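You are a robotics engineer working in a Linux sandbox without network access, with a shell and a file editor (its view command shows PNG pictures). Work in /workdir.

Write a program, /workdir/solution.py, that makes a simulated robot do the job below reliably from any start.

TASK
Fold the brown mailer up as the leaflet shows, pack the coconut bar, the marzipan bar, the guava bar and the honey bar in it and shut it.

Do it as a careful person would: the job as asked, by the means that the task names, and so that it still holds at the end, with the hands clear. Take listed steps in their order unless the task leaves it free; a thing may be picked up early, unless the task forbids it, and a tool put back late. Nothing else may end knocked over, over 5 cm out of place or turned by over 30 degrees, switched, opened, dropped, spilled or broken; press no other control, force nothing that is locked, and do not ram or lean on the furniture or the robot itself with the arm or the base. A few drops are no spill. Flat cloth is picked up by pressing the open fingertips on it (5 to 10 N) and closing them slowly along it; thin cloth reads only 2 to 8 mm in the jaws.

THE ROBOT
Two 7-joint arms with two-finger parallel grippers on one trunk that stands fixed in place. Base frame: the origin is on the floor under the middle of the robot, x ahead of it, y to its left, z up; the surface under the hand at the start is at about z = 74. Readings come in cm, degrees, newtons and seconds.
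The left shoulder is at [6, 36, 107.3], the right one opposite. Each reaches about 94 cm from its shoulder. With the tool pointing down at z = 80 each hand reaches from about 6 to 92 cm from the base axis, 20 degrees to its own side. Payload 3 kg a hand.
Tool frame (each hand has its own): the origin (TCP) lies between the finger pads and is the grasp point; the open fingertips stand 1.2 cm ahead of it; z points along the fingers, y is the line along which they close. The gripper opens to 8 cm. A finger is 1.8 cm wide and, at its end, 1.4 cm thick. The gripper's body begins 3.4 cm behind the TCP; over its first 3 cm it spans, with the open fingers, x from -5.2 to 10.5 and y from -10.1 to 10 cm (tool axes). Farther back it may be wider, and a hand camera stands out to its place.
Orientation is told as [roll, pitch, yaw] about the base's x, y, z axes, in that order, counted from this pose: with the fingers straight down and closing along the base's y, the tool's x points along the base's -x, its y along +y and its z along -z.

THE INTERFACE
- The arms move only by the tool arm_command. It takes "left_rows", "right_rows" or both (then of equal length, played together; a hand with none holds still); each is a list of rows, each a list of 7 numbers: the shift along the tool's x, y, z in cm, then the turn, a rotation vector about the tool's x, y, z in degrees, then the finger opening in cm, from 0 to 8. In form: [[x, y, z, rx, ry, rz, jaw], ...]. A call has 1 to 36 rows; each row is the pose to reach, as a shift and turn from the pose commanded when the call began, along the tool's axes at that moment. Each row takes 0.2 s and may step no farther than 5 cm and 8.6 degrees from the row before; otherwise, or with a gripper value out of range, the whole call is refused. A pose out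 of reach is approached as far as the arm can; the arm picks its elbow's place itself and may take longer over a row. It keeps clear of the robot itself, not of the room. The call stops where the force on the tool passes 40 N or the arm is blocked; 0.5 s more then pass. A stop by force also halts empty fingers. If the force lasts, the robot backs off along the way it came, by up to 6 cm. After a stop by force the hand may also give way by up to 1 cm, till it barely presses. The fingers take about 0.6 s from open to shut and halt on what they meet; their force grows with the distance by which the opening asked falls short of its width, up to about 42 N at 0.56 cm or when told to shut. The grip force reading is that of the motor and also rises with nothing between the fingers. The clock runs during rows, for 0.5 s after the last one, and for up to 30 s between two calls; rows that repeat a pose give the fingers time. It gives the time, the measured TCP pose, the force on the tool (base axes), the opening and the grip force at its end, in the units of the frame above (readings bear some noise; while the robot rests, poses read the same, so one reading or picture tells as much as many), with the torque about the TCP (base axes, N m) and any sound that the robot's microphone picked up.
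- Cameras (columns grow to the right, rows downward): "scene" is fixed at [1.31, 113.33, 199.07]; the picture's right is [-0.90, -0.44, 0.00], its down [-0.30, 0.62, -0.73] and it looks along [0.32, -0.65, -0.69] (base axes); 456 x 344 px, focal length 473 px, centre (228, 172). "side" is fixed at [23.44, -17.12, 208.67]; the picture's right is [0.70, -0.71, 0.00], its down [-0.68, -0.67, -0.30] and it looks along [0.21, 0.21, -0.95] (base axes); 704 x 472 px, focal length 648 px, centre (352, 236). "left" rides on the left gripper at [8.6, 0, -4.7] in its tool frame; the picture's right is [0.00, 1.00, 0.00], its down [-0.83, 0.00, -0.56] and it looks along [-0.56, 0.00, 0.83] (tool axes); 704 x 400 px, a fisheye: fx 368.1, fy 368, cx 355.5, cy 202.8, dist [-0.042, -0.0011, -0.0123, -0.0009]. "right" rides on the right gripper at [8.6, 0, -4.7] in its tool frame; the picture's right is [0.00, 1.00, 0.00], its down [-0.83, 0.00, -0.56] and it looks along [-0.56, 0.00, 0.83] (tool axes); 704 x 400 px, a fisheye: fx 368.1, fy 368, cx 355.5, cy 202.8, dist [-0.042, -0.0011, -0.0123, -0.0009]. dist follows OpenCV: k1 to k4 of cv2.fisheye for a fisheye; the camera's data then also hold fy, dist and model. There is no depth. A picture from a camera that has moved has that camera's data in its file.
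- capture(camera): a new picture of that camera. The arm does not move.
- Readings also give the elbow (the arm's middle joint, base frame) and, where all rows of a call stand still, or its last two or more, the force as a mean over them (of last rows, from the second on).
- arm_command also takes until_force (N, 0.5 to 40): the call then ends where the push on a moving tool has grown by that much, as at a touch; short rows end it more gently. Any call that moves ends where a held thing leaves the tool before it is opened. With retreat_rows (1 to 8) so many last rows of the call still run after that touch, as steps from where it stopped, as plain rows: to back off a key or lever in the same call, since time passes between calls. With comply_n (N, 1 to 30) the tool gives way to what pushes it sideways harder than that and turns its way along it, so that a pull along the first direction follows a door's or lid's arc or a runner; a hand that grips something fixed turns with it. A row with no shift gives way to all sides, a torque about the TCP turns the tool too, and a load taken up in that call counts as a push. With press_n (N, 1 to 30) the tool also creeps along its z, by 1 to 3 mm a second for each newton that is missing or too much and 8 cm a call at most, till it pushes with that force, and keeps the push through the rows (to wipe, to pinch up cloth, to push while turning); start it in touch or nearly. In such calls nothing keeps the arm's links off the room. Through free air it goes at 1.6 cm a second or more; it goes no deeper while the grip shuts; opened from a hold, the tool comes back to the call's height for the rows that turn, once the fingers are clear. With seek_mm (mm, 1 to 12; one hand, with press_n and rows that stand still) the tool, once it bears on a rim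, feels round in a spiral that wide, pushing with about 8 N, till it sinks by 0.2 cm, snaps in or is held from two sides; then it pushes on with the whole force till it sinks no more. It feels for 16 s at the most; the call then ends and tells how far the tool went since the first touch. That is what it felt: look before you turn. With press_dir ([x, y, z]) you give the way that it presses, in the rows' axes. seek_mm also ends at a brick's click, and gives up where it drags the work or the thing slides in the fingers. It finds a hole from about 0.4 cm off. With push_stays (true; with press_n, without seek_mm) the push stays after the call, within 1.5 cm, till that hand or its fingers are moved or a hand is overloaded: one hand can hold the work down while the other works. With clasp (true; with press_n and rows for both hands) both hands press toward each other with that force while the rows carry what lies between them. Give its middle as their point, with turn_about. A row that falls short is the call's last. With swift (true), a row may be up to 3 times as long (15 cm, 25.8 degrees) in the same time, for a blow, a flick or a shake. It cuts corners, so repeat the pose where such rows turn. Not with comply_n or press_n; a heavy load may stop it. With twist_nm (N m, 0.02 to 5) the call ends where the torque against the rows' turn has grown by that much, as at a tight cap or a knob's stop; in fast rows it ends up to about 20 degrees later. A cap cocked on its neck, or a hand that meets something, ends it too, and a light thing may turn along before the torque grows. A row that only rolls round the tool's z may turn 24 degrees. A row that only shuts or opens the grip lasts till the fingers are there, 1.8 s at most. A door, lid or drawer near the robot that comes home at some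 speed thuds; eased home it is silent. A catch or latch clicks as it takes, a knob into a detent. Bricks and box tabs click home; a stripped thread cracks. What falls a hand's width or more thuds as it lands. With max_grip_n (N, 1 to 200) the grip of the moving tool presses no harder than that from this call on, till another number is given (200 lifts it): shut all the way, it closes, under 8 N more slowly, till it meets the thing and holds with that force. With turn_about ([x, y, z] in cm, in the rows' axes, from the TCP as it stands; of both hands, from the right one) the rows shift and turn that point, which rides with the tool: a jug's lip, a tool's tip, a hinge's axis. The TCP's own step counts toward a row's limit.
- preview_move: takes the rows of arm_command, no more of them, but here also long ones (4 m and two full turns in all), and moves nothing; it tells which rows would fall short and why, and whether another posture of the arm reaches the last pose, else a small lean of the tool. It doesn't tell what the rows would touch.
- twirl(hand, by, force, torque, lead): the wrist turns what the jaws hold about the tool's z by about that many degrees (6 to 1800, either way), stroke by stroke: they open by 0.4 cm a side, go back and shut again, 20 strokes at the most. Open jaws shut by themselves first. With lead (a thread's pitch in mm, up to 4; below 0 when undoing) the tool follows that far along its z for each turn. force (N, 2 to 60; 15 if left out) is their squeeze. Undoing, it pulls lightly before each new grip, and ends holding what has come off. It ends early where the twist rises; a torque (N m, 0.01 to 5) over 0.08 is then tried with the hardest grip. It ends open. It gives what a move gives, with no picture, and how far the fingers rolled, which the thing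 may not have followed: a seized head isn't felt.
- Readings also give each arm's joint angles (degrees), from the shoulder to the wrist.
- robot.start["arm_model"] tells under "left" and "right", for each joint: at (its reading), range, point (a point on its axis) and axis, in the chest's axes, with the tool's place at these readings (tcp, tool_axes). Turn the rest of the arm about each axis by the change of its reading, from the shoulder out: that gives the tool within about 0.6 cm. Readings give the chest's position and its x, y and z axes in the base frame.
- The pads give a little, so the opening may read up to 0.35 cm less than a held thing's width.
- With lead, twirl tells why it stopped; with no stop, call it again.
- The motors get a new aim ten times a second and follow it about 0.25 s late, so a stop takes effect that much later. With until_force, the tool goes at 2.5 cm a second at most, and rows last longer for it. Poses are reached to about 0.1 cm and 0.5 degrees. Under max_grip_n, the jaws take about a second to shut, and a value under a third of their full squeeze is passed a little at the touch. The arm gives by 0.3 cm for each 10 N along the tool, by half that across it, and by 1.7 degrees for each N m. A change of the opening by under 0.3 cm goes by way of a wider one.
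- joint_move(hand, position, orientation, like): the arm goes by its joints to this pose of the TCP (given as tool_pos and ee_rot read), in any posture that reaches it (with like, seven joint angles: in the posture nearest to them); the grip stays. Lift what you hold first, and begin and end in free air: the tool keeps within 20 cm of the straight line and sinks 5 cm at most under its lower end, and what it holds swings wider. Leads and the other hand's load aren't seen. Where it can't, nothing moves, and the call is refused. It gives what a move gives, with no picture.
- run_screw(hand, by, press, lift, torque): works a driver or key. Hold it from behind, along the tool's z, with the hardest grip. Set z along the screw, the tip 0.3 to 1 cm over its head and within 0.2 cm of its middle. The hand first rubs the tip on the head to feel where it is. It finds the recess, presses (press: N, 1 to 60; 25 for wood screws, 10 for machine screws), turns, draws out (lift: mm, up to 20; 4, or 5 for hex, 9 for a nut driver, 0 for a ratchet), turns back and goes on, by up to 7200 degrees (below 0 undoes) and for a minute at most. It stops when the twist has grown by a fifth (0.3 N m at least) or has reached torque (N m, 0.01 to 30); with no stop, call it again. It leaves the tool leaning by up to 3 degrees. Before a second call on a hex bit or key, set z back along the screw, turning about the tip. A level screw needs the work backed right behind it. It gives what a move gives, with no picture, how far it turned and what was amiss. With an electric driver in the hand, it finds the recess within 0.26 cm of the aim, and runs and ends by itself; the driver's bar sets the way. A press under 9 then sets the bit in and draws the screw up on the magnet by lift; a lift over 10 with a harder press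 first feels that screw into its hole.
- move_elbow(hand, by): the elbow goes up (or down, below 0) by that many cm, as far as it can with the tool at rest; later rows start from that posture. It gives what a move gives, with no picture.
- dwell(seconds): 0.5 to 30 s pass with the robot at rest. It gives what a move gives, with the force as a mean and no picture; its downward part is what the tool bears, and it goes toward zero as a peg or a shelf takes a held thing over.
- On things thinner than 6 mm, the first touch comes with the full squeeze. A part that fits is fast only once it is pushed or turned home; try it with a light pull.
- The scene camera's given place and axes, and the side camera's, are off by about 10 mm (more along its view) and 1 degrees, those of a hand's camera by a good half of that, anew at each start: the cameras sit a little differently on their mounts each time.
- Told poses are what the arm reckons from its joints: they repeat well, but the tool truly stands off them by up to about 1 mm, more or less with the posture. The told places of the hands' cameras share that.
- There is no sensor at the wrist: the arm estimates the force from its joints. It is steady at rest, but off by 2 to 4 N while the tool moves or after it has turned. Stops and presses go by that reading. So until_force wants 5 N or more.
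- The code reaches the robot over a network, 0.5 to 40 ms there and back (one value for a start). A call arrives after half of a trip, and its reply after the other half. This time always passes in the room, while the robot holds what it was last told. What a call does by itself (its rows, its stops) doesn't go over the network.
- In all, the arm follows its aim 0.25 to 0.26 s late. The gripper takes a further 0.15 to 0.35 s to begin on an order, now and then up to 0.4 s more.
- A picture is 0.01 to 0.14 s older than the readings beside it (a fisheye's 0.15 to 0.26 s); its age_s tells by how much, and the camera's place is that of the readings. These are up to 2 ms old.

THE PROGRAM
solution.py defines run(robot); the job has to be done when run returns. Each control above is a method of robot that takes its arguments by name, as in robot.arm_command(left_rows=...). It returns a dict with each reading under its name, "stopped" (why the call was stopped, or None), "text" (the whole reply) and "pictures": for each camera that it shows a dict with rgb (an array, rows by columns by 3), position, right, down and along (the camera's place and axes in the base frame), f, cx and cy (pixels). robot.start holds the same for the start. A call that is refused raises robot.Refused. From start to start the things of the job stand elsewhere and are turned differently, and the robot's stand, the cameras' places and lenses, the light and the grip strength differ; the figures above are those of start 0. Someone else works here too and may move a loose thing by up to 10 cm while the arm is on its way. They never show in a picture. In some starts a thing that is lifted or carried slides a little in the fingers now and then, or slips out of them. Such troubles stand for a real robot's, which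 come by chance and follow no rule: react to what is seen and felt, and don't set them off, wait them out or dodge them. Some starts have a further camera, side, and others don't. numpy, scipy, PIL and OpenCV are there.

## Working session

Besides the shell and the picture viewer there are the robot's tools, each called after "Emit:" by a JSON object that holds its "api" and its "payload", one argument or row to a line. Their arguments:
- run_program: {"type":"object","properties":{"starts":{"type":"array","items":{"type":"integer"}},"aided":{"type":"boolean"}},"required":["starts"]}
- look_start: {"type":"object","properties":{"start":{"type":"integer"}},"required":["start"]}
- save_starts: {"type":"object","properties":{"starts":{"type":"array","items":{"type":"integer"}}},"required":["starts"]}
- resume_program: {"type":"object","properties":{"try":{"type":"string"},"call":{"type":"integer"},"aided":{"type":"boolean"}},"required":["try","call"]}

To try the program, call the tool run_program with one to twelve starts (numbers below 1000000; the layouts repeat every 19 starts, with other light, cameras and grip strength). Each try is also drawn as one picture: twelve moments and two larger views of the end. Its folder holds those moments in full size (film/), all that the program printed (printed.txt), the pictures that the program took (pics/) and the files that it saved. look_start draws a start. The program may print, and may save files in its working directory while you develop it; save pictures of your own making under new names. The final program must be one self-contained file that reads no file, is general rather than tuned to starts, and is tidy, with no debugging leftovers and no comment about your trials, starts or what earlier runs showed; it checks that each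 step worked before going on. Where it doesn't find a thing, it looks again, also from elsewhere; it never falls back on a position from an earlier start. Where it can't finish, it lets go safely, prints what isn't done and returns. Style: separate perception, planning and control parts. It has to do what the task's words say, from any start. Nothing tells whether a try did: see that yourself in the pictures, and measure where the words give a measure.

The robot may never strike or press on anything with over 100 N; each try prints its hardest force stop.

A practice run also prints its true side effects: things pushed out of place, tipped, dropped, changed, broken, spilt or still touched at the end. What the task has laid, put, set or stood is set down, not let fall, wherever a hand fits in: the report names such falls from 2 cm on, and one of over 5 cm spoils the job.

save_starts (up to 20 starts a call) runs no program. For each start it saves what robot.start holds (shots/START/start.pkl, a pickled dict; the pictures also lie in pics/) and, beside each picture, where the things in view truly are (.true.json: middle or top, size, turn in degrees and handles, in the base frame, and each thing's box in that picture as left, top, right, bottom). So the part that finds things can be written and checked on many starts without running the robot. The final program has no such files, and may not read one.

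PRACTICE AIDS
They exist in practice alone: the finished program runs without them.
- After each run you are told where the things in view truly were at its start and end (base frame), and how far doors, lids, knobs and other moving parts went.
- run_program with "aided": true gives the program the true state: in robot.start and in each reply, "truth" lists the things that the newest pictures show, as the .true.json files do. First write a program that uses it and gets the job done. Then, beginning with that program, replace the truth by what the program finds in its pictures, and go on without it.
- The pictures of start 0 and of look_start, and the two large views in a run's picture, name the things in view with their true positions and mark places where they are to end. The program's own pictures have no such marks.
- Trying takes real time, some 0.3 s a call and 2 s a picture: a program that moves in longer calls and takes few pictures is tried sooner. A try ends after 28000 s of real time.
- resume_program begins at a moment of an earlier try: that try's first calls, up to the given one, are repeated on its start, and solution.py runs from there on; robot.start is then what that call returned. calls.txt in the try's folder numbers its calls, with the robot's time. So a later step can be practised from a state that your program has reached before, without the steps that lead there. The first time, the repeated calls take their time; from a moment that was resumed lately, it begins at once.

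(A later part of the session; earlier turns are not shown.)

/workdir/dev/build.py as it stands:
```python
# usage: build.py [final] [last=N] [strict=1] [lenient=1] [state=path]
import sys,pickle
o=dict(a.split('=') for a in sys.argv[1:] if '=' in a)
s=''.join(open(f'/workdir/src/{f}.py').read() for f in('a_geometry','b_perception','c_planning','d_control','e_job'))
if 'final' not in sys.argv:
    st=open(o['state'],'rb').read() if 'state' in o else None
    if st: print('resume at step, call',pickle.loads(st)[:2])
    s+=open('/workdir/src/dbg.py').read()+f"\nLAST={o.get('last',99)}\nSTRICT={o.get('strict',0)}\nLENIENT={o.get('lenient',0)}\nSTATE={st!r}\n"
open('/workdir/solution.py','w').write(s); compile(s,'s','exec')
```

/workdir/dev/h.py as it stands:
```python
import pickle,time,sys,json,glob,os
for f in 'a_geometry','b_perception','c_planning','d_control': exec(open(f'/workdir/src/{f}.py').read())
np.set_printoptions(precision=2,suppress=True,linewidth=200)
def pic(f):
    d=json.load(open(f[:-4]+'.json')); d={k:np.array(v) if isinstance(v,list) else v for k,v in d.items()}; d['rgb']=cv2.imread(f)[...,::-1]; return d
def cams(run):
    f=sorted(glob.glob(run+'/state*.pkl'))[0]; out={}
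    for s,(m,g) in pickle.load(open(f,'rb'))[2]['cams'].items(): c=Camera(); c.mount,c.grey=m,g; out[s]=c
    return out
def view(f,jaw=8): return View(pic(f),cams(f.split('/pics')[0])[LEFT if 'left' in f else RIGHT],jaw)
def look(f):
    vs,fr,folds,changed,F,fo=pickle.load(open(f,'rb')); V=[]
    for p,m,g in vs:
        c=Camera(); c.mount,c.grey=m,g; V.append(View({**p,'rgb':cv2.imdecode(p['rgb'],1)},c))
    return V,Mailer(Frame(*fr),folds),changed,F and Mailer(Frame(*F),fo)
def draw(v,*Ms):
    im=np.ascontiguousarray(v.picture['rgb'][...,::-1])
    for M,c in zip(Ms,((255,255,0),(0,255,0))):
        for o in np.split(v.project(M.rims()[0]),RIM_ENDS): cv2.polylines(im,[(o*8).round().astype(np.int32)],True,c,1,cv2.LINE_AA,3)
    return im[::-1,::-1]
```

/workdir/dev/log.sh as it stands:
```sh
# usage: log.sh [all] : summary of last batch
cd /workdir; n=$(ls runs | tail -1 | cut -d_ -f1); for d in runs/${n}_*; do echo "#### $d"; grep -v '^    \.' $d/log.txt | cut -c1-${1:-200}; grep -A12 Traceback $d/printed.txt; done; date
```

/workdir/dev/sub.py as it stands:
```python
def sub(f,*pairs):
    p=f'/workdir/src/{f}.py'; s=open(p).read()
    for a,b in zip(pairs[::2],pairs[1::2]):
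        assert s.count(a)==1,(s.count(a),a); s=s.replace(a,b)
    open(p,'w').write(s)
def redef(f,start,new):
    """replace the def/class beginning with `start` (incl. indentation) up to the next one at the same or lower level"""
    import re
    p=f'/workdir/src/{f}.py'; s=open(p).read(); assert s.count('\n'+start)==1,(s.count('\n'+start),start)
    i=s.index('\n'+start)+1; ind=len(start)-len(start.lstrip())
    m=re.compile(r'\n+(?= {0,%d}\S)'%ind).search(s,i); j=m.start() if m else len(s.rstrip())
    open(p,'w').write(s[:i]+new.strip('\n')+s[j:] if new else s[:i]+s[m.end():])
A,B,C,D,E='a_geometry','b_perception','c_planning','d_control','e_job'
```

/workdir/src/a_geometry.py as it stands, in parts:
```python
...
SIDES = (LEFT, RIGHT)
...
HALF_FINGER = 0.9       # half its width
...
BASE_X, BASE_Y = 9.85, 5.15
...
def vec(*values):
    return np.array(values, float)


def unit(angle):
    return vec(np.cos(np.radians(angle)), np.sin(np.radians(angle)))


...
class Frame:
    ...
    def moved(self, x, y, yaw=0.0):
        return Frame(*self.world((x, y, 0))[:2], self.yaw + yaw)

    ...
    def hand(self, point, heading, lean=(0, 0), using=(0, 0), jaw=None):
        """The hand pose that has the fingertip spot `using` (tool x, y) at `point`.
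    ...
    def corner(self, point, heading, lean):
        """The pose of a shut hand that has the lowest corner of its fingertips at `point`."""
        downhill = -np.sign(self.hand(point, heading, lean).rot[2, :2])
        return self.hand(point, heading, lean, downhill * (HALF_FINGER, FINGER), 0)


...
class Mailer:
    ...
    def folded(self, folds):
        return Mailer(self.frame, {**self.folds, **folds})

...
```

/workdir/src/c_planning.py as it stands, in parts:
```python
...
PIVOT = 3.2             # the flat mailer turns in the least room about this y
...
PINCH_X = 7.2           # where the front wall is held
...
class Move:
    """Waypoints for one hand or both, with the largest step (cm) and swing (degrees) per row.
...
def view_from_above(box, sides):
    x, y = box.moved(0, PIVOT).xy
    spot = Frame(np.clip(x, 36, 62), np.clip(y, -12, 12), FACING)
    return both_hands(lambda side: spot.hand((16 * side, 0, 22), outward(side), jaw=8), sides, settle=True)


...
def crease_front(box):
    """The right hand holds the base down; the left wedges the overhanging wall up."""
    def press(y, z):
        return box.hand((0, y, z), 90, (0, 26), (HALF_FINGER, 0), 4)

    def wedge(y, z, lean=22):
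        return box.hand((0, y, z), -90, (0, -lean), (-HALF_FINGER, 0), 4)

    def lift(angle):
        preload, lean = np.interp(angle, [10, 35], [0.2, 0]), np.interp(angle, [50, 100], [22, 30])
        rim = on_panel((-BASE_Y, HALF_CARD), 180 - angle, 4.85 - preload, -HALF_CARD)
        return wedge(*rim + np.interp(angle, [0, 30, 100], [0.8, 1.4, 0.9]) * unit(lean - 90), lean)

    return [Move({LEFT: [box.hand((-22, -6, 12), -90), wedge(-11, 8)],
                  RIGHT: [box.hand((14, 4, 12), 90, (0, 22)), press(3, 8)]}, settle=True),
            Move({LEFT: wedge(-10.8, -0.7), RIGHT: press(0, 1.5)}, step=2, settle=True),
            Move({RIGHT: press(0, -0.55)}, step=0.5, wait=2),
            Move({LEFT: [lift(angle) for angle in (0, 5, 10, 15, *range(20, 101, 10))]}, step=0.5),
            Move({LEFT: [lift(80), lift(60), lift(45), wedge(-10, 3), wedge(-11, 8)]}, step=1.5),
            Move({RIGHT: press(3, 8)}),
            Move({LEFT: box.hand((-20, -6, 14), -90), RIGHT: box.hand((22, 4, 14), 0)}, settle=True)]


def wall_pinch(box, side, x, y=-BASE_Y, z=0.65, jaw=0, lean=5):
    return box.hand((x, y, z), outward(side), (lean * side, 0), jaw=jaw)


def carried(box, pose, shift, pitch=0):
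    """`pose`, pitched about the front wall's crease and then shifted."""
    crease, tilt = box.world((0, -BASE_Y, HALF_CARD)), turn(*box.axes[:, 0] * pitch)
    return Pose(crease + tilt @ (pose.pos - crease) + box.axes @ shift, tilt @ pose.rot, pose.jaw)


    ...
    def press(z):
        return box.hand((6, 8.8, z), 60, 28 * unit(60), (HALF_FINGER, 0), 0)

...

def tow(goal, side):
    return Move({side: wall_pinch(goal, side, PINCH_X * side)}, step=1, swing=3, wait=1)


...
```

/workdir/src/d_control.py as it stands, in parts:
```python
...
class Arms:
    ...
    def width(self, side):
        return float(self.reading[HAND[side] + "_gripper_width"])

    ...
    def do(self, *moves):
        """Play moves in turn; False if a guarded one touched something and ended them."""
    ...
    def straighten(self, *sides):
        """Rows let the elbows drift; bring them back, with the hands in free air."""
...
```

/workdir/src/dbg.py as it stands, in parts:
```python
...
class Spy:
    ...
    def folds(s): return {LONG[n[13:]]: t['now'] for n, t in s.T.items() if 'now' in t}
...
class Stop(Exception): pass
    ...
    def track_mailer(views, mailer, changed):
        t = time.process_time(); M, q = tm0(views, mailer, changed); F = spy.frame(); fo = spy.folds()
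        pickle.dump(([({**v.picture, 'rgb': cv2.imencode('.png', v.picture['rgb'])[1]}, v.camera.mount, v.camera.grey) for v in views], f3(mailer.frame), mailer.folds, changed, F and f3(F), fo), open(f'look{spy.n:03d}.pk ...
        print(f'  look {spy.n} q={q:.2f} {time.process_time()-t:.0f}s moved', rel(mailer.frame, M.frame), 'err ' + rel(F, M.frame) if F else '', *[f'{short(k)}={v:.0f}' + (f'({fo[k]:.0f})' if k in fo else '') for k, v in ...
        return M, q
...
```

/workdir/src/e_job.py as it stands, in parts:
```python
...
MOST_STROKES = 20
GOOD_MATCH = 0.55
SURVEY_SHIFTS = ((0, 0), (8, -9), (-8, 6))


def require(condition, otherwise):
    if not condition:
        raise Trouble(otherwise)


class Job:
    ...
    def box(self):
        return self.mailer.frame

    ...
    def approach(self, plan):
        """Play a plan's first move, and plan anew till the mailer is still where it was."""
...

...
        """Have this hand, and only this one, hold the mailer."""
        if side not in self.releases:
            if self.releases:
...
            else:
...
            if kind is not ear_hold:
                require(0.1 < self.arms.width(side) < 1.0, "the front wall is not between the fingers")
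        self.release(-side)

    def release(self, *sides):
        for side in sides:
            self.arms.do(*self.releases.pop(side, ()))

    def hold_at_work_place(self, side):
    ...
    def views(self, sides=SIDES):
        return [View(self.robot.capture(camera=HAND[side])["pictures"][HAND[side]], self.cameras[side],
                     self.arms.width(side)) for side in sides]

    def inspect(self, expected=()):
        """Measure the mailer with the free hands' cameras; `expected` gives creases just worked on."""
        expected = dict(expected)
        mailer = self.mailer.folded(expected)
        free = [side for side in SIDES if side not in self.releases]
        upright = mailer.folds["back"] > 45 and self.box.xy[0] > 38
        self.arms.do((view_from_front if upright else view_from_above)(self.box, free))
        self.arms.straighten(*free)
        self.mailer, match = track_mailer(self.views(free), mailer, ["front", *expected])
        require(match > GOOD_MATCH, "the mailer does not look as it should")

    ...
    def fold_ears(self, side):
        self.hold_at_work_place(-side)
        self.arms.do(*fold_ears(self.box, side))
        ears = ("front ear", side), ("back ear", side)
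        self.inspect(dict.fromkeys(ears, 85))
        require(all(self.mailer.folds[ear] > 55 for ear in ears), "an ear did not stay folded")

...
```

```bash
cd /workdir && grep -v '!!' runs/049_start2/log.txt | cut -c1-100; sed -n '/== 5/,$p' runs/057_start16/log.txt | cut -c1-150
```

```text
[15.1, 22.6, 135.71] [15.49, -29.19, 137.8]
[38.9,-6.6,47.5] (3, 0, 0) 10 0 STOPw 5  over 5.5 blank [0.6,0.1,-0.1] 74.1 0.1
[39.5,-6.5,47.5] (3, 0, 0) 10 0 STOPw 3  over 5.3 blank [0.2,0.1,0.0] 74.1 0.1
[39.7,-6.4,47.5] (3, 0, 0) 10 0 STOPw 3  over 5.1 blank [0.2,0.0,-0.1] 74.1 0.1
[39.9,-6.4,47.4] (3, 0, 0) 10 0 STOPw 7  over 3.8 blank [1.3,0.2,0.1] 74.1 0.1
[41.2,-6.2,47.5] (0, 5, 0) 10 0 STOPw 4  over 3.6 blank [0.2,1.0,-0.1] 74.1 0.2
[41.4,-5.2,47.4] (3, 0, 0) 0 0 STOPw 5  over 3.1 blank [0.6,0.2,0.5] 74.1 0.2
[42.0,-5.1,47.9] (3, 0, 0) 5 0 STOPw 4  over 2.5 blank [0.6,0.1,0.0] 74.1 0.2
[42.6,-5.0,47.9] (3, 0, 0) 20 0 ok over 0.4 blank [2.1,0.2,0.0] 74.1 0.2
[44.7,-4.8,47.9] (3, 0, 0) 0 0 STOPw 2  over 0.3 blank [0.1,0.0,0.0] 74.1 0.2
[44.8,-4.8,47.9] (3, 0, 0) 5 0 STOPw 3  over 0.1 blank [0.2,0.0,0.0] 74.2 0.2
[45.0,-4.8,47.9] (3, 0, 0) 20 0 ok over -1.9 blank [2.0,0.3,0.0] 74.1 0.2
[47.1,-4.5,47.9] (3, 0, 0) 0 0 STOPw 3  over -2.2 blank [0.2,0.1,0.0] 74.1 0.2
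[47.3,-4.4,47.9] (3, 0, 0) 5 0 STOPw 4  over -2.9 blank [0.7,0.0,0.0] 74.1 0.2
[48.0,-4.4,47.9] (-2, 0, 0) 10 0 ok over -1.5 blank [-1.4,-0.1,0.0] 74.1 0.2
[46.6,-4.5,47.9] (0, 4, 0) 10 0 ok over -2.0 blank [0.5,3.0,0.0] 74.1 0.2
[47.0,-1.5,48.2] (2, 0, 0) 10 0 ok over -3.4 blank [1.5,0.1,0.0] 74.1 0.2
[48.5,-1.4,48.2] (0, -4, 0) 10 0 ok over -3.3 blank [-0.1,-2.4,-0.3] 74.1 0.2
[48.4,-3.9,47.9] (0, 0, -80) 10 0 ok over -4.1 blank [-0.3,-0.4,-8.1] 74.1 0.2
[48.1,-4.2,39.8] (0, 0, -80) 10 0 ok over -4.1 blank [-0.4,-0.5,-7.1] 74.1 0.2
[47.7,-4.8,32.6] (-8, 0, 0) 10 0 ok over 1.1 blank [-5.3,-0.1,-0.7] 74.1 0.2
[42.4,-4.9,32.0] (-8, 0, 0) 10 0 ok over 6.2 blank [-5.3,-0.1,-0.8] 74.1 0.2
[37.0,-5.1,31.1] (-4, 0, 0) 10 0 ok over 9.0 blank [-2.7,0.0,0.0] 74.1 0.2
[34.3,-5.2,31.1] (0, 5, 0) 10 0 STOPw 5  over 8.9 blank [0.1,1.5,-0.4] 74.1 0.2
[34.5,-3.6,30.7] (0, -5, 0) 10 0 ok over 9.0 blank [-0.0,-2.9,0.7] 74.1 0.2
== 5 fold the ears on the right call 125 t=222
    .126/0 l[2,2,1]j8.02 r[0,1,-1]j8.02 [0.1,-0.1,0.0] B=65
    .129/0 l[0,3,3]j8.02 r[0,1,-1]j8.02 [0.1,-0.1,0.0] 
    .130/0 l[0,5,4]j0.65 r[-1,1,-1]j8.02 [0.2,0.5,1.2] F=77 B=62
    .131/0 l[1,2,3]j0.65 r[-1,1,-1]j8.02 [0.1,0.5,1.1] 
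    .132/1 l[2,4,3]j0.72 r[0,1,0]j7.98 [-1.2,1.6,13.2] F=86
    .133/2 l[0,3,2]j0.65 r[0,2,2]j8.02 [-0.0,0.5,1.2] F=78 rbe=-2
    .134/3 l[-7,-1,0]j0.68 r[11,5,9]j8.02 [-0.4,0.3,1.0] rfe=-22 rbe=43
    .135/4 l[1,3,0]j0.65 r[0,-2,-1]j8.02 [-0.2,0.5,1.1] rbe=19
    .136/5 l[2,3,1]j0.72 r[1,-3,-2]j7.98 [-0.7,1.0,6.3] rfe=-7 rbe=128
    .137/6 l[1,3,2]j0.65 r[0,-2,-1]j8.02 [-0.3,0.5,1.6] B=57
    .138/0 l[1,3,0]j0.65 r[-1,-1,-1]j8.02 [-0.3,0.5,1.2] 
  look 140 q=0.77 0s moved [-0.4,0.5,0.7] err [-0.0,-0.0,-0.4] F=64(77) rfe=84(-7) rbe=85(128)
== 6 raise the flap on the right call 140 t=261
    .141/0 l[2,2,2]j0.65 r[-1,0,0]j0.00 [0.1,0.0,0.4] 
    .142/1 l[0,2,1]j0.27 r[0,0,0]j0.00 [-0.4,0.1,0.9] F=33
    .143/2 l[-1,5,0]j0.27 r[1,3,-2]j0.00 [-0.4,0.2,0.9] rbe=64
    .144/3 l[2,4,3]j0.30 r[1,1,-2]j0.00 [-0.4,0.5,2.0] rfe=-16 ri=11 rt=13 ro=18 F=88
    .145/4 l[-2,-1,26]j0.30 r[0,1,-2]j0.00 [-0.4,0.5,2.0] 
    .146/5 l[-3,-1,27]j0.30 r[3,1,0]j0.00 [-0.4,0.5,2.0] rfe=-28 rt=15 ro=58 rbe=69
    .147/6 l[-2,1,26]j0.30 r[-2,2,-2]j0.00 [-0.3,0.5,2.0] ri=1 rt=2 ro=26
    .148/0 l[-2,-1,25]j0.27 r[-1,0,-1]j8.02 [-0.3,0.5,1.5] rfe=-19
  look 149 q=0.76 0s moved [-0.4,0.4,1.9] err [-0.1,-0.1,0.4] F=64(89) rfe=84(-19) rbe=85(69) ro=26(26)
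== 7 fold the ears on the left call 149 t=278
    .150/0 l[-4,0,26]j0.27 r[-1,1,0]j8.02 [0.1,0.1,-0.4] ro=24
    .151/1 l[-3,0,24]j0.27 r[-3,2,1]j8.02 [0.1,0.1,-0.4] rbe=64
    .152/2 l[1,4,25]j0.27 r[-2,-2,0]j0.27 [0.2,-0.0,-1.0] 
    .153/0 l[3,3,1]j7.98 r[-2,2,1]j0.27 [0.1,-0.0,0.1] 
    .154/1 l[11,11,-16]j0.61 r[-8,-7,21]j0.53 [-1.7,-1.5,10.9] F=85
  !! 155 ['stopped in row 2 (left hand): the force on the tool passed its limit at 40 N']
    .155/2 l[4,5,-1]j2.93 r[-3,-1,2]j0.34 [-1.9,-0.8,3.9] rfe=-17 ro=22 F=84
TROUBLE the arm was stopped: stopped in row 2 (left hand): the force on the tool passed its limit 
  folds rfe=-17 rt=2 ro=22 F=83 B=57 rbe=64
```

```bash
cd /workdir && for r in 019 020 021 022; do echo $r; head -9 runs/${r}_start0/log.txt | cut -c1-130; done; cat dev/s3.py | cut -c1-200 | head -32
```

```text
019
#3 grip lf[0,-3,4]j0.42e25 rf[1,3,0]j0.00e-33|[0.0,0.2,-0.0] y0 t0| F=85
#6 20 lf[0,1,-2]j0.42e28 rf[4,-6,27]j0.00e-32|[0.0,0.5,1.8] y0 t19| B=17 F=73 L=2 rbe=1 ro=1 rw=1
#7 62 lf[-3,-3,0]j0.26e31 rf[4,-5,26]j0.00e-32|[-0.0,2.8,4.6] y0 t60| B=60 F=52 L=2 rbe=1 ro=1 rw=1
#8 rel lf[-1,5,-1]j0.26e29 rf[4,-4,26]j0.00e-32|[0.0,0.9,2.6] y0 t29| B=29 F=71 L=1 rbe=1 ro=1 rw=1
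#9 off lf[-1,0,2]j0.26e30 rf[0,2,1]j0.00e-34|[0.0,0.8,2.6] y0 t29| B=29 F=71
#11 down lf[-1,-2,6]j0.26e25 rf[1,1,0]j0.00e-34|[0.0,0.1,-0.0] y0 t0| B=23 F=90 ro=1
#13 let go lf[1,-2,2]j7.96e29 rf[0,2,1]j0.00e-34|[0.0,0.2,-0.0] y0 t0| B=23 F=50 rbe=1 ro=1
#16 90 lf[0,0,1]j0.00e38 rf[2,-3,26]j5.50e-33|[0.0,0.0,1.2] y0 t4| L=8 rbe=1 ri=3 ro=-1 rt=2 rw=1
#17 140 lf[-3,-1,3]j0.00e38 rf[-1,-1,25]j5.50e-33|[-0.0,-0.1,0.2] y0 t1| L=10 rbe=-3 ro=1 rw=1
020
#3 90 lf[0,-5,29]j5.46e36 rf[0,4,-2]j0.00e-39|[-0.1,0.0,1.2] y0 t4| L=8 li=3 lo=-2 lt=2 rbe=1
#4 138 lf[0,-5,29]j5.46e36 rf[2,5,3]j0.00e-42|[-0.0,-0.1,0.6] y0 t3| L=10 lbe=-3 li=1 lo=2
#5 rel lf[-1,-5,30]j5.48e36 rf[1,3,-1]j0.00e-42|[-0.0,-0.1,0.1] y0 t0| L=1 T=2 lbe=-1 rbe=-1
#6 behind lf[-1,-4,30]j5.48e36 rf[1,3,0]j4.00e-27|[-0.0,-0.1,0.1] y0 t0| B=66 L=1 T=2 lbe=-1
#7 130 lf[0,-5,29]j5.48e36 rf[2,7,1]j4.00e-30|[-0.0,-0.1,0.1] y-1 t0| B=128 F=50 L=1 T=1 lbe=-1
#8 160 lf[0,-5,29]j5.48e36 rf[4,12,21]j4.00e-28|[-0.0,-0.1,-0.0] y-1 t0| B=142 F=50 L=1 T=1 lbe=-9
#9 168 lf[0,-5,28]j5.48e36 rf[8,11,33]j4.00e-28|[-0.0,-0.1,-0.0] y-1 t0| B=146 F=50 L=1 T=1 lbe=-19
  !! 10 ['stopped in row 2 (right hand): the force on the tool passed its limit at 44 N (the readings are from after the stop); th
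HALT
021
#1 end lf[0,-2,2]j5.46e30 rf[2,1,0]j4.00e-30|[0.0,0.0,0.1] y0 t0| lbe=-1 rbe=-1
#4 grip lf[-1,-1,2]j0.66e31 rf[3,2,0]j4.00e-30|[0.1,0.3,0.1] y0 t0| B=63 F=77 lbe=-1
#6 moved lf[0,-1,5]j0.26e32 rf[3,2,0]j4.00e-30|[0.1,-0.0,0.1] y0 t0| B=62 F=89 lbe=-1
#8 fe lf[-4,-3,8]j0.26e32 rf[0,2,1]j8.01e-29|[0.1,-0.0,-0.0] y0 t0| B=62 F=89 lbe=-1 rfe=165
#9 behind lf[0,-2,6]j0.26e32 rf[2,5,6]j8.01e-37|[0.1,-0.0,-0.0] y0 t0| F=89 rbe=-4 rfe=88
#10 be1 lf[-2,-3,6]j0.26e32 rf[5,0,13]j7.96e-38|[-0.0,-0.1,-0.0] y0 t0| F=89 rbe=54 rfe=88
#11 beside lf[0,-2,5]j0.26e32 rf[1,-1,1]j8.01e-28|[0.1,-0.0,-0.0] y0 t0| F=89 lbe=-1 rbe=24
#12 be2 lf[-2,-2,7]j0.26e32 rf[1,-3,4]j7.99e-18|[0.1,-0.0,0.1] y0 t0| F=89 rbe=146 rfe=88
#13 ears lf[2,-1,5]j0.26e32 rf[0,1,2]j0.00e-21|[0.1,-0.0,0.1] y0 t0| B=59 F=89 lbe=-1
022
#2 fe lf[-2,-1,5]j0.26e32 rf[2,3,0]j8.01e-29|[0.1,-0.0,0.1] y0 t0| B=62 F=89 lbe=-1 rfe=164
#3 behind lf[0,-2,5]j0.26e32 rf[2,2,1]j8.01e-37|[0.1,-0.0,-0.0] y0 t0| F=89 rbe=-1 rfe=84
#4 be1 lf[1,-2,5]j0.26e32 rf[2,2,0]j8.01e-37|[0.1,-0.0,0.1] y0 t0| F=90 rbe=72 rfe=84
#5 beside lf[-1,-1,5]j0.26e32 rf[0,0,1]j8.01e-27|[0.1,-0.0,0.1] y0 t0| F=89 rbe=34
#6 be2 lf[-2,-1,5]j0.26e32 rf[0,-3,3]j8.01e-16|[0.0,0.1,-0.0] y1 t0| F=89 rbe=156 rfe=84
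#7 ears lf[1,-1,4]j0.26e32 rf[-1,0,2]j0.00e-27|[0.1,-0.0,0.1] y0 t0| B=57 F=89 lbe=-1
#8 lifted lf[0,-2,2]j0.26e28 rf[2,2,1]j0.00e-31|[-0.0,-0.4,6.7] y0 t21| B=57 F=33 lbe=-1
#9 under lf[0,-1,2]j0.26e28 rf[3,2,1]j0.00e-30|[-0.0,-0.4,6.7] y0 t21| F=33 rbe=80 rfe=84
#11 down lf[-2,-1,7]j0.26e31 rf[3,0,0]j0.00e-29|[-0.1,0.2,0.1] y1 t0| F=89 lo=1 rbe=80 rfe=84 ri=9 ro=23 rt=10
def hand(s): return H[s > 0]
def take_wall(b, F, s):
    h = hand(s); g = lambda **k: wall_grip(F, s, 7.3 * s, **k)
    b.go(**{h: [F.at((20 * s, -10, 12), 90 * s - 90, jaw=8), g(z=7, y=-7.5, jaw=8)]}, sync=True)
    b.go(**{h: g(y=-7.5, jaw=8)}, v=1.5, hold=1)
    b.go(**{h: [g(y=-7.5, jaw=3.5), g()]}, v=.5, hold=5); rep(b, F, 'grip')
def take_upright(b, F, s):
    h = hand(s); g = lambda **k: wall_grip(F, s, 7.3 * s, **k)
    b.go(**{h: [F.at((18 * s, -8, 11), 90 * s - 90, jaw=3), g(z=7, jaw=3)]}, sync=True)
    b.go(**{h: g(jaw=3)}, v=1.5, hold=1)
    b.go(**{h: g()}, hold=3); rep(b, F, 'grip')
def drop_wall(b, F, s):
    h = hand(s); g = lambda **k: wall_grip(F, s, 7.3 * s, **k)
    b.go(**{h: g(jaw=3)}, hold=2); b.go(**{h: [g(z=7, y=-6, jaw=3), F.at((18 * s, -9, 11), 90 * s - 90)]}, v=2.5, sync=True); rep(b, F, 'let go')
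def ears(b, F, s):
    h = hand(s); az = 90 * s - 90
    def spot(e, front, half, r=3.2, z=2.8):
        u = cs(e); n = cs(e - 90); p = r * u + (.15 + np.abs(n) @ half) * n
        return V(s * (9.5 + p[0]), p[1] - 5.15 if front > 0 else 6.5 - p[1], z)
    A = lambda p, t: F.at(p, az, (s * t, 0), (0, -4.7 * s), 8)
    hf = V(.87, .7); up = V(0, 0, 3.5)
    b.go(**{h: [A(spot(-25, 1, hf) + 2 * up, 20), A(spot(-25, 1, hf), 20)]}, sync=True)
    b.go(**{h: [A(spot(e, 1, hf), 20) for e in range(0, 166, 15)]}, v=1, hold=1); rep(b, F, 'fe')
    b.go(**{h: [A(spot(e, 1, hf), 20) for e in (135, 105, 75)] + [A(V(s * 13.5, -2.5, 6.5), 25), A(V(s * 13.5, 8.8, 6.5), 33), A(V(s * 13.3, 8.8, 3), 33)]}, v=2); rep(b, F, 'behind')
    b.go(**{h: [A(spot(e, -1, hf, 3.4, 3), 33) for e in range(0, 76, 15)]}, v=1, hold=1); rep(b, F, 'be1')
    B = lambda p: F.at(p, -90, (0, -30), (0, 4.7 * s), 8); hf = V(.7, .8)
    b.go(**{h: [A(V(s * 17, 4.5, 3.5), 30), A(V(s * 20, 2, 8), 15), B(V(s * 18, 3, 6)), B(V(s * 15.5, 6, 2.8))]}, v=2.5, sync=True); rep(b, F, 'beside')
    b.go(**{h: [B(spot(e, -1, hf)) for e in range(45, 166, 15)]}, v=1, hold=1); rep(b, F, 'be2')
    b.go(**{h: [B(spot(e, -1, hf)) for e in (135, 105, 75)] + [B(V(s * 14, 2.5, 7)), F.at((s * 22, 0, 10), -90, jaw=0)]}, v=2, sync=True); rep(b, F, 'ears')
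def preraise(b, F, s):
    h, o = hand(s), hand(-s); g = lambda **k: wall_grip(F, -s, -7.3 * s, **k)
    def P(x, z, t=35): return F.at((s * x, 0, z), 90 * s - 90, (s * t, 0), (-.9, 0), 0)
```

```bash
cd /workdir && cat > dev/lk.py <<'EOF'
# lk.py look.pkl... : raw views
exec(open('/workdir/dev/h.py').read())
ims=[]
for f in sys.argv[1:]:
    if f=='fit': continue
    V,M,ch,T=look(f); R=[track_mailer(V,M,ch)[0]] if 'fit' in sys.argv else []
    ims+=[draw(v,*R) for v in V]
if len(ims)%2 and len(ims)>1: ims.append(0*ims[0])
cv2.imwrite('/workdir/v/o.png',np.vstack([np.hstack(ims[i:i+2]) for i in range(0,len(ims),2)]))
EOF
python3 dev/lk.py runs/057_start16/look125.pkl runs/057_start16/look140.pkl runs/057_start16/look149.pkl
```

```text
(no output)
```

View /workdir/v/o.png

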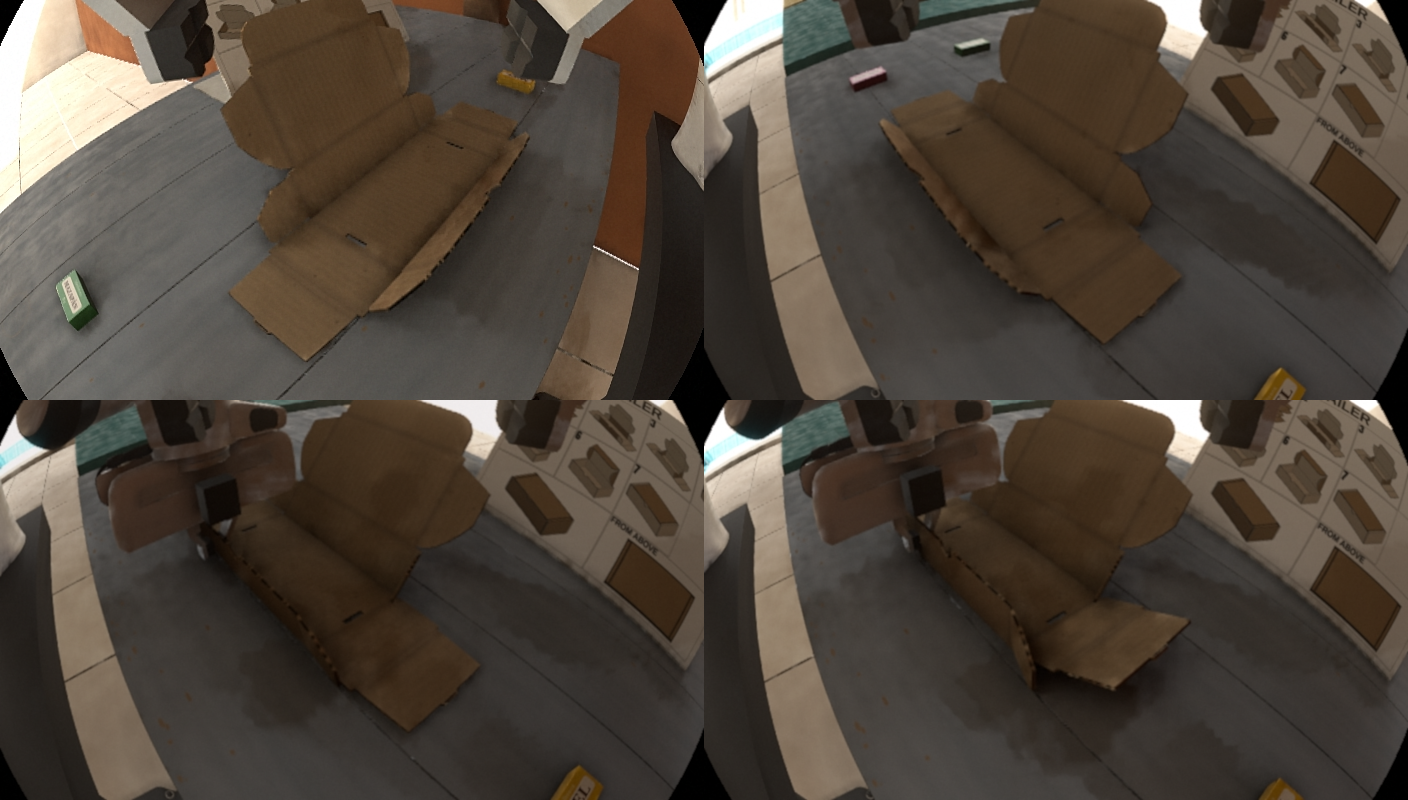

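```bash
cd /workdir
python3 - <<'EOF'
exec(open('/workdir/dev/sub.py').read())
sub(C,'return box.hand((0, y, z), 90, (0, 26), (HALF_FINGER, 0), 4)','return box.corner((0, y, z), 100, 26 * unit(65))','press(0, -0.55)','press(0, -0.7)',
'''def tow(goal, side):''','''def seat_pinch(box, side):
    """Lifting the mailer for a moment lets a wall that jams aslant slide flat between the pads."""
    pinch = wall_pinch(box, side, PINCH_X * side)
    return [Move({side: carried(box, pinch, vec(0, 0, 2.5), 8)}, step=0.6, wait=2),
            Move({side: pinch}, step=0.5, wait=1)]


def tow(goal, side):''','x, y = box.moved(0, PIVOT).xy\n    spot','x, y = box.moved(0, BASE_Y).xy\n    spot')
redef(E,'    def hold(','''
    def hold(self, kind, side):
        """Have this hand, and only this one, hold the mailer."""
        if side not in self.releases:
            if self.releases:
                self.arms.do(*kind(self.mailer, side).take)
            else:
                self.approach(lambda: kind(self.mailer, side).take)
            self.releases[side] = kind(self.mailer, side).release
        self.release(-side)
        if kind is deep_hold and self.arms.width(side) > FLAT_GRIP:
            self.arms.do(*seat_pinch(self.box, side))
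        if kind is not ear_hold:
            require(0.1 < self.arms.width(side) < 0.6, "the front wall is not flat between the fingers")
        self.mailer = self.mailer.folded({"front": 89})
''')
redef(E,'    def inspect(','''
    def inspect(self, expected=(), from_above=False):
        """Measure the mailer with the free hands' cameras; `expected` gives creases just worked on."""
        expected = dict(expected)
        mailer = self.mailer.folded(expected)
        free = [side for side in SIDES if side not in self.releases]
        from_above = from_above or mailer.folds["back"] < 45
        self.arms.do((view_from_above if from_above else view_from_front)(self.box, free))
        self.arms.straighten(*free)
        changed = list(expected) if self.releases else ["front", *expected]
        mailer, match = track_mailer(self.views(free), mailer, changed)
        require(match > GOOD_MATCH, "the mailer does not look as it should")
        self.mailer = mailer
''')
sub(E,'self.inspect(dict.fromkeys(ears, 85))','self.inspect(dict.fromkeys(ears, 85), from_above=True)','GOOD_MATCH = 0.55\n','GOOD_MATCH = 0.55\nFLAT_GRIP = 0.36\n')
EOF
python3 dev/build.py last=10 strict=1
```

```text
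(no output)
```

Emit:
{"api": "run_program", "payload": {
  "starts": [0,16],
  "aided": true
}}

```text
start 0: the program ran to its end; ended at 164 s after 92 calls; force stops 0; side effects: none; picture: runs/058_start0/film.png
truly, at the start (base frame, cm): brown mailer middle [46.9, 6.9, 74.1], turned -70.0 degrees; coconut bar middle [59.1, 29.3, 74.8], turned 174.0 degrees; brown mailer inside top [47.3, 7.1, 74.3], turned -70.0 degrees; marzipan bar middle [47.0, 33.0, 74.8], turned 114.0 degrees; guava bar middle [51.0, -27.0, 74.8], turned 122.0 degrees; honey bar middle [74.7, -16.6, 74.8], turned -131.0 degrees; brown mailer left back ear middle [49.8, 20.5, 74.1], turned to 0.0 degrees (shut 90.0, open 0.0); brown mailer left lid wing middle [57.5, 22.0, 74.1], turned to 0.0 degrees (shut 90.0, open 0.0); brown mailer left inner wall middle [40.7, 23.6, 74.1], turned to 0.0 degrees (shut 90.0, open 0.0); brown mailer left wall top middle [41.6, 21.1, 74.1], turned to 0.0 degrees (shut 90.0, open 0.0); brown mailer left outer wall middle [42.6, 18.5, 74.1], turned to -0.0 degrees (shut 90.0, open 0.0); brown mailer right inner wall middle [53.1, -9.7, 74.1], turned to 0.0 degrees (shut 90.0, open 0.0); brown mailer right wall top middle [52.2, -7.2, 74.1], turned to 0.0 degrees (shut 90.0, open 0.0); brown mailer left front ear middle [35.8, 15.3, 74.1], turned to -0.0 degrees (shut 90.0, open 0.0); brown mailer back wall middle [54.0, 9.6, 74.1], turned to -0.0 degrees (shut 90.0, open 0.0); brown mailer lid middle [61.0, 12.2, 74.1], turned to -0.0 degrees (shut 90.0, open 0.0)
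truly, at the end (base frame, cm): brown mailer middle [46.7, 5.0, 76.4], turned -94.0 degrees; coconut bar middle [58.5, 33.5, 74.8], turned -180.0 degrees; brown mailer inside top [47.1, 5.0, 76.3], turned -94.0 degrees; marzipan bar middle [47.0, 33.0, 74.8], turned 114.0 degrees; guava bar middle [51.4, -32.5, 74.8], turned 0.0 degrees; honey bar middle [63.1, -32.5, 74.8], turned -180.0 degrees; brown mailer left front ear middle [42.1, 17.0, 80.8], turned to 0.0 degrees (shut 90.0, open 0.0); brown mailer left outer wall middle [47.5, 17.3, 76.4], turned to -0.4 degrees (shut 90.0, open 0.0); brown mailer left wall top middle [47.7, 20.0, 76.4], turned to 0.2 degrees (shut 90.0, open 0.0); brown mailer right inner wall middle [45.5, -12.8, 76.4], turned to -0.0 degrees (shut 90.0, open 0.0); brown mailer left inner wall middle [47.8, 22.7, 76.4], turned to -0.0 degrees (shut 90.0, open 0.0); brown mailer right front ear middle [40.6, -6.3, 80.7], turned to 0.0 degrees (shut 90.0, open 0.0); brown mailer right wall top middle [45.7, -10.1, 76.4], turned to 0.3 degrees (shut 90.0, open 0.0); brown mailer left back ear middle [54.4, 16.2, 74.2], turned to 0.2 degrees (shut 90.0, open 0.0); brown mailer front wall middle [41.3, 5.3, 80.9], turned to 49.3 degrees (shut 90.0, open 0.0); brown mailer right outer wall middle [45.8, -7.3, 76.4], turned to 0.6 degrees (shut 90.0, open 0.0)
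truly, parts that move: brown mailer left back ear turns from 90 (shut) to 0 (open) degrees: 0 at the start, 0 to 0.2 on the way, 0.2 at the end; brown mailer left lid wing turns from 90 (shut) to 0 (open) degrees: 0 at the start, 0 to 0.1 on the way, 0.1 at the end; brown mailer left inner wall turns from 90 (shut) to 0 (open) degrees: 0 at the start, 0 to 0 on the way, -0 at the end; brown mailer left wall top turns from 90 (shut) to 0 (open) degrees: 0 at the start, 0 to 0.3 on the way, 0.2 at the end; brown mailer left outer wall turns from 90 (shut) to 0 (open) degrees: -0 at the start, -0.4 to 0.3 on the way, -0.4 at the end; brown mailer right inner wall turns from 90 (shut) to 0 (open) degrees: 0 at the start, 0 to 0 on the way, -0 at the end; brown mailer right wall top turns from 90 (shut) to 0 (open) degrees: 0 at the start, 0 to 0.3 on the way, 0.3 at the end; brown mailer left front ear turns from 90 (shut) to 0 (open) degrees: -0 at the start, -0 to -0 on the way, 0 at the end

start 16: the program ran to its end; ended at 162 s after 95 calls; force stops 0; side effects: parcel front is still touched; picture: runs/058_start16/film.png
truly, at the start (base frame, cm): brown mailer middle [39.9, -3.6, 74.1], turned -33.0 degrees; coconut bar middle [32.7, 22.7, 74.8], turned -132.0 degrees; brown mailer inside top [40.1, -3.3, 74.3], turned -33.0 degrees; marzipan bar middle [64.5, 25.0, 74.8], turned -175.0 degrees; guava bar middle [45.0, -50.2, 74.8], turned -98.0 degrees; honey bar middle [45.5, -23.9, 74.8], turned 11.0 degrees; brown mailer right front ear middle [45.8, -16.2, 74.1], turned to -0.0 degrees (shut 90.0, open 0.0); brown mailer right inner wall middle [54.9, -13.2, 74.1], turned to 0.0 degrees (shut 90.0, open 0.0); brown mailer right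 wall top middle [52.6, -11.8, 74.1], turned to 0.0 degrees (shut 90.0, open 0.0); brown mailer right outer wall middle [50.3, -10.3, 74.1], turned to -0.0 degrees (shut 90.0, open 0.0); brown mailer tuck flap middle [51.8, 15.0, 74.1], turned to -0.0 degrees (shut 90.0, open 0.0); brown mailer lid middle [48.0, 9.0, 74.1], turned to -0.0 degrees (shut 90.0, open 0.0); brown mailer front wall middle [35.8, -10.0, 74.1], turned to 0.0 degrees (shut 90.0, open 0.0); brown mailer left lid wing middle [39.3, 14.7, 74.1], turned to 0.0 degrees (shut 90.0, open 0.0); brown mailer right lid wing middle [56.9, 3.5, 74.1], turned to 0.0 degrees (shut 90.0, open 0.0); brown mailer back wall middle [44.0, 2.8, 74.1], turned to -0.0 degrees (shut 90.0, open 0.0)
truly, at the end (base frame, cm): brown mailer middle [33.5, -6.3, 74.2], turned -89.0 degrees; coconut bar middle [40.1, 33.0, 74.8], turned 0.0 degrees; brown mailer inside top [33.9, -6.3, 74.3], turned -89.0 degrees; marzipan bar middle [60.2, 33.0, 74.8], turned 180.0 degrees; guava bar middle [45.0, -50.2, 74.8], turned -98.0 degrees; honey bar middle [44.0, -33.0, 74.8], turned 0.0 degrees; brown mailer left front ear middle [27.5, 5.3, 76.4], turned to 0.1 degrees (shut 90.0, open 0.0); brown mailer front wall middle [27.7, -6.4, 76.5], turned to 74.7 degrees (shut 90.0, open 0.0); brown mailer left outer wall middle [33.2, 6.0, 74.2], turned to 0.1 degrees (shut 90.0, open 0.0); brown mailer left wall top middle [33.2, 8.8, 74.2], turned to 0.3 degrees (shut 90.0, open 0.0); brown mailer left inner wall middle [33.1, 11.5, 74.2], turned to -0.0 degrees (shut 90.0, open 0.0); brown mailer left back ear middle [40.7, 5.5, 74.2], turned to 0.2 degrees (shut 90.0, open 0.0); brown mailer back wall middle [41.1, -6.2,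 74.2], turned to 0.1 degrees (shut 90.0, open 0.0); brown mailer right front ear middle [28.0, -18.1, 76.4], turned to 0.1 degrees (shut 90.0, open 0.0); brown mailer right outer wall middle [33.7, -18.6, 74.2], turned to 0.1 degrees (shut 90.0, open 0.0); brown mailer left lid wing middle [48.4, 4.4, 74.2], turned to 0.2 degrees (shut 90.0, open 0.0)
truly, parts that move: brown mailer right front ear turns from 90 (shut) to 0 (open) degrees: -0 at the start, -0 to 0.1 on the way, 0.1 at the end; brown mailer right inner wall turns from 90 (shut) to 0 (open) degrees: 0 at the start, 0 to 0 on the way, 0 at the end; brown mailer right wall top turns from 90 (shut) to 0 (open) degrees: 0 at the start, 0 to 1.2 on the way, 1 at the end; brown mailer right outer wall turns from 90 (shut) to 0 (open) degrees: -0 at the start, -0 to 0.1 on the way, 0.1 at the end; brown mailer tuck flap turns from 90 (shut) to 0 (open) degrees: -0 at the start, -0 to -0 on the way, -0 at the end; brown mailer lid turns from 90 (shut) to 0 (open) degrees: -0 at the start, -0.1 to -0 on the way, -0.1 at the end; brown mailer front wall turns from 90 (shut) to 0 (open) degrees: 0 at the start, 0 to 100.5 on the way, 74.7 at the end; brown mailer left lid wing turns from 90 (shut) to 0 (open) degrees: 0 at the start, 0 to 0.2 on the way, 0.2 at the end
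```

```bash
cd /workdir && sh dev/log.sh 200
```

```text
#### runs/058_start0
== 0 find the mailer and the bars call 0 t=0
  table [34.7,0.3,-89.5] box [46.9,7.0,-69.7]
== 1 make room on the table call 9 t=9
== 2 crease the front wall call 39 t=70
  look 44 q=0.97 0s moved [-0.0,-0.0,0.0] err [-0.1,0.0,-0.1] F=-1
  look 55 q=0.92 0s moved [0.5,-0.1,0.0] err [-0.0,-0.0,-0.1] F=0
  look 66 q=0.94 0s moved [-0.0,0.3,-0.1] err [0.0,0.0,-0.2] F=50(49)
== 3 crease the back wall call 66 t=124
  look 76 q=0.82 0s moved [0.1,0.1,-0.3] err [-0.0,0.1,-0.3]
  look 90 q=0.72 1s moved [-4.7,-1.8,-4.1] err [0.0,-0.5,0.1] F=31(49) B=1(26)
TROUBLE the fold did not stay
  folds B=26 F=49
#### runs/058_start16
== 0 find the mailer and the bars call 0 t=0
  table [25.0,0.0,-90.0] box [39.9,-3.5,-32.6]
== 1 make room on the table call 9 t=8
== 2 crease the front wall call 39 t=70
  look 43 q=0.97 0s moved [-0.0,-0.0,0.1] err [-0.1,0.1,0.2] F=-1(0)
  !! 49 ['stopped in row 17 (left hand): the force on the tool changed by as much as was asked']
  look 53 q=0.96 1s moved [2.1,1.3,27.8] err [-0.1,0.0,0.0] F=1(0)
  look 64 q=0.97 0s moved [0.6,0.3,4.8] err [-0.1,-0.1,-0.3] F=0(0)
  look 75 q=0.93 0s moved [0.1,-0.2,0.1] err [-0.2,-0.1,0.1] F=1(0)
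  look 86 q=0.90 0s moved [0.1,0.3,0.1] err [-0.1,-0.0,0.2] F=48(49)
== 3 crease the back wall call 86 t=150
TROUBLE the front wall is not flat between the fingers
  folds F=75
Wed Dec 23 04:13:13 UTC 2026
```

```bash
cd /workdir && for r in 058_start0 058_start16 057_start16; do sed -n '/== 3/,/== 4/p' runs/$r/log.txt | cut -c1-120; done; python3 dev/lk.py fit runs/058_start0/look090.pkl
```

```text
== 3 crease the back wall call 66 t=124
    .67/0 l[1,-1,0]j7.99 r[-1,-2,-1]j7.99 [-0.0,-0.0,0.2] 
    .70/0 l[0,0,0]j7.99 r[-1,-2,0]j7.99 [-0.0,-0.0,0.2] 
    .71/0 l[1,-1,1]j0.64 r[-1,-1,0]j7.99 [0.1,0.4,0.7] F=78
    .72/0 l[0,0,0]j0.26 r[0,-1,0]j7.99 [0.1,-0.0,0.2] B=4 F=72
    .73/1 l[-1,-2,4]j0.26 r[0,-1,0]j7.99 [0.1,0.1,0.0] B=0 F=89
    .74/0 l[2,0,3]j0.26 r[0,0,-1]j7.99 [-0.4,5.2,0.0] 
    .75/0 l[-1,0,1]j0.26 r[-2,-3,-4]j7.99 [0.1,-0.0,-0.0] 
  look 76 q=0.82 0s moved [0.1,0.1,-0.3] err [-0.0,0.1,-0.3]
    .77/0 l[0,-1,2]j0.26 r[0,2,-3]j0.00 [0.0,-0.1,0.3] 
    .78/1 l[-1,1,2]j0.26 r[3,-7,22]j0.00 [0.0,-0.1,0.3] 
    .79/2 l[-5,-2,-2]j0.24 r[1,-7,22]j0.00 [-0.1,2.6,-0.2] B=59 L=2 F=44
    .80/3 l[-3,1,0]j0.26 r[1,-6,20]j0.00 [0.0,0.7,0.2] B=30 F=66
    .81/4 l[-1,0,1]j0.26 r[0,0,-2]j0.00 [0.1,0.7,0.2] 
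    .82/5 l[-1,-1,2]j0.26 r[0,0,-1]j0.00 [0.1,0.0,0.2] B=24 F=87
    .83/6 l[0,-1,3]j0.26 r[0,0,-1]j0.00 [0.1,0.0,0.3] F=90
    .84/0 l[2,-1,1]j3.45 r[0,0,-1]j0.00 [0.0,0.1,-0.2] F=49
    .85/1 l[0,-1,0]j0.26 r[0,0,0]j0.00 [-0.1,-0.8,0.2] B=26 F=60
    .86/2 l[0,0,0]j3.54 r[0,-1,-1]j0.00 [-4.7,-1.3,-4.2] F=49
    .87/0 l[0,-1,1]j8.01 r[-1,-2,-1]j8.01 [-4.7,-1.3,-4.2] 
  look 90 q=0.72 1s moved [-4.7,-1.8,-4.1] err [0.0,-0.5,0.1] F=31(49) B=1(26)
TROUBLE the fold did not stay
  folds B=26 F=49
== 3 crease the back wall call 86 t=150
    .87/0 l[0,1,2]j7.98 r[0,3,0]j7.98 [0.1,0.0,-0.2] 
    .90/0 l[1,1,3]j7.98 r[-2,2,0]j7.98 [0.1,0.0,-0.2] 
    .91/0 l[2,-1,4]j0.76 r[-2,2,0]j7.98 [0.1,0.6,0.9] F=74
    .92/0 l[0,0,1]j0.65 r[-2,1,0]j7.98 [0.2,0.5,0.9] F=63 B=2
    .93/1 l[2,1,4]j0.76 r[-2,2,1]j7.98 [0.1,0.6,0.9] F=75 B=0
TROUBLE the front wall is not flat between the fingers
  folds F=75
== 3 crease the back wall call 94 t=162
    .95/0 l[0,2,1]j8.02 r[-2,2,-1]j8.02 [0.1,-0.0,0.0] 
    .98/0 l[1,2,-1]j8.02 r[-3,2,-1]j8.02 [0.1,-0.0,0.0] 
    .99/0 l[1,2,4]j0.76 r[-2,3,-1]j8.02 [0.0,0.6,1.1] F=74
    .100/0 l[3,3,4]j0.76 r[-2,2,-1]j8.02 [-6.1,11.8,1.1] 
    .101/0 l[2,1,2]j0.72 r[-1,2,-1]j8.02 [-0.1,0.6,1.1] 
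  look 102 q=0.76 0s moved [-0.2,0.5,1.0] err [-0.1,-0.1,-0.1] F=75(75)
    .103/0 l[-1,3,3]j0.72 r[-2,3,0]j0.00 [0.1,0.1,0.1] 
    .104/1 l[1,4,2]j0.72 r[3,-6,25]j0.00 [0.1,0.1,0.1] 
    .105/2 l[2,0,-1]j0.27 r[1,-2,25]j0.00 [-0.1,2.8,-0.3] L=2 F=45 B=58
    .106/3 l[2,6,0]j0.27 r[2,-3,24]j0.00 [0.0,0.9,-0.3] F=67 B=28
    .107/4 l[1,3,1]j0.27 r[-2,2,-1]j0.00 [0.0,0.8,0.1] 
    .108/5 l[2,3,1]j0.27 r[-2,2,-1]j0.00 [0.0,0.1,0.1] F=88 B=23
    .109/6 l[1,0,7]j0.27 r[-1,3,0]j0.00 [0.0,0.2,0.1] 
    .110/0 l[1,2,0]j7.98 r[-2,2,0]j0.00 [0.1,-0.0,-1.0] F=49
    .111/1 l[3,2,1]j0.00 r[-2,2,0]j0.00 [0.1,-0.0,-1.0] 
    .112/2 l[1,1,1]j8.02 r[-2,2,0]j0.00 [0.1,-0.0,-1.0] 
    .113/0 l[0,5,2]j8.02 r[-2,3,0]j8.02 [0.1,-0.0,-1.0] 
  look 116 q=0.93 0s moved [-0.0,-0.0,-1.0] err [-0.1,-0.0,-0.0] F=49(49) B=21(22)
== 4 raise the back wall call 116 t=199
```

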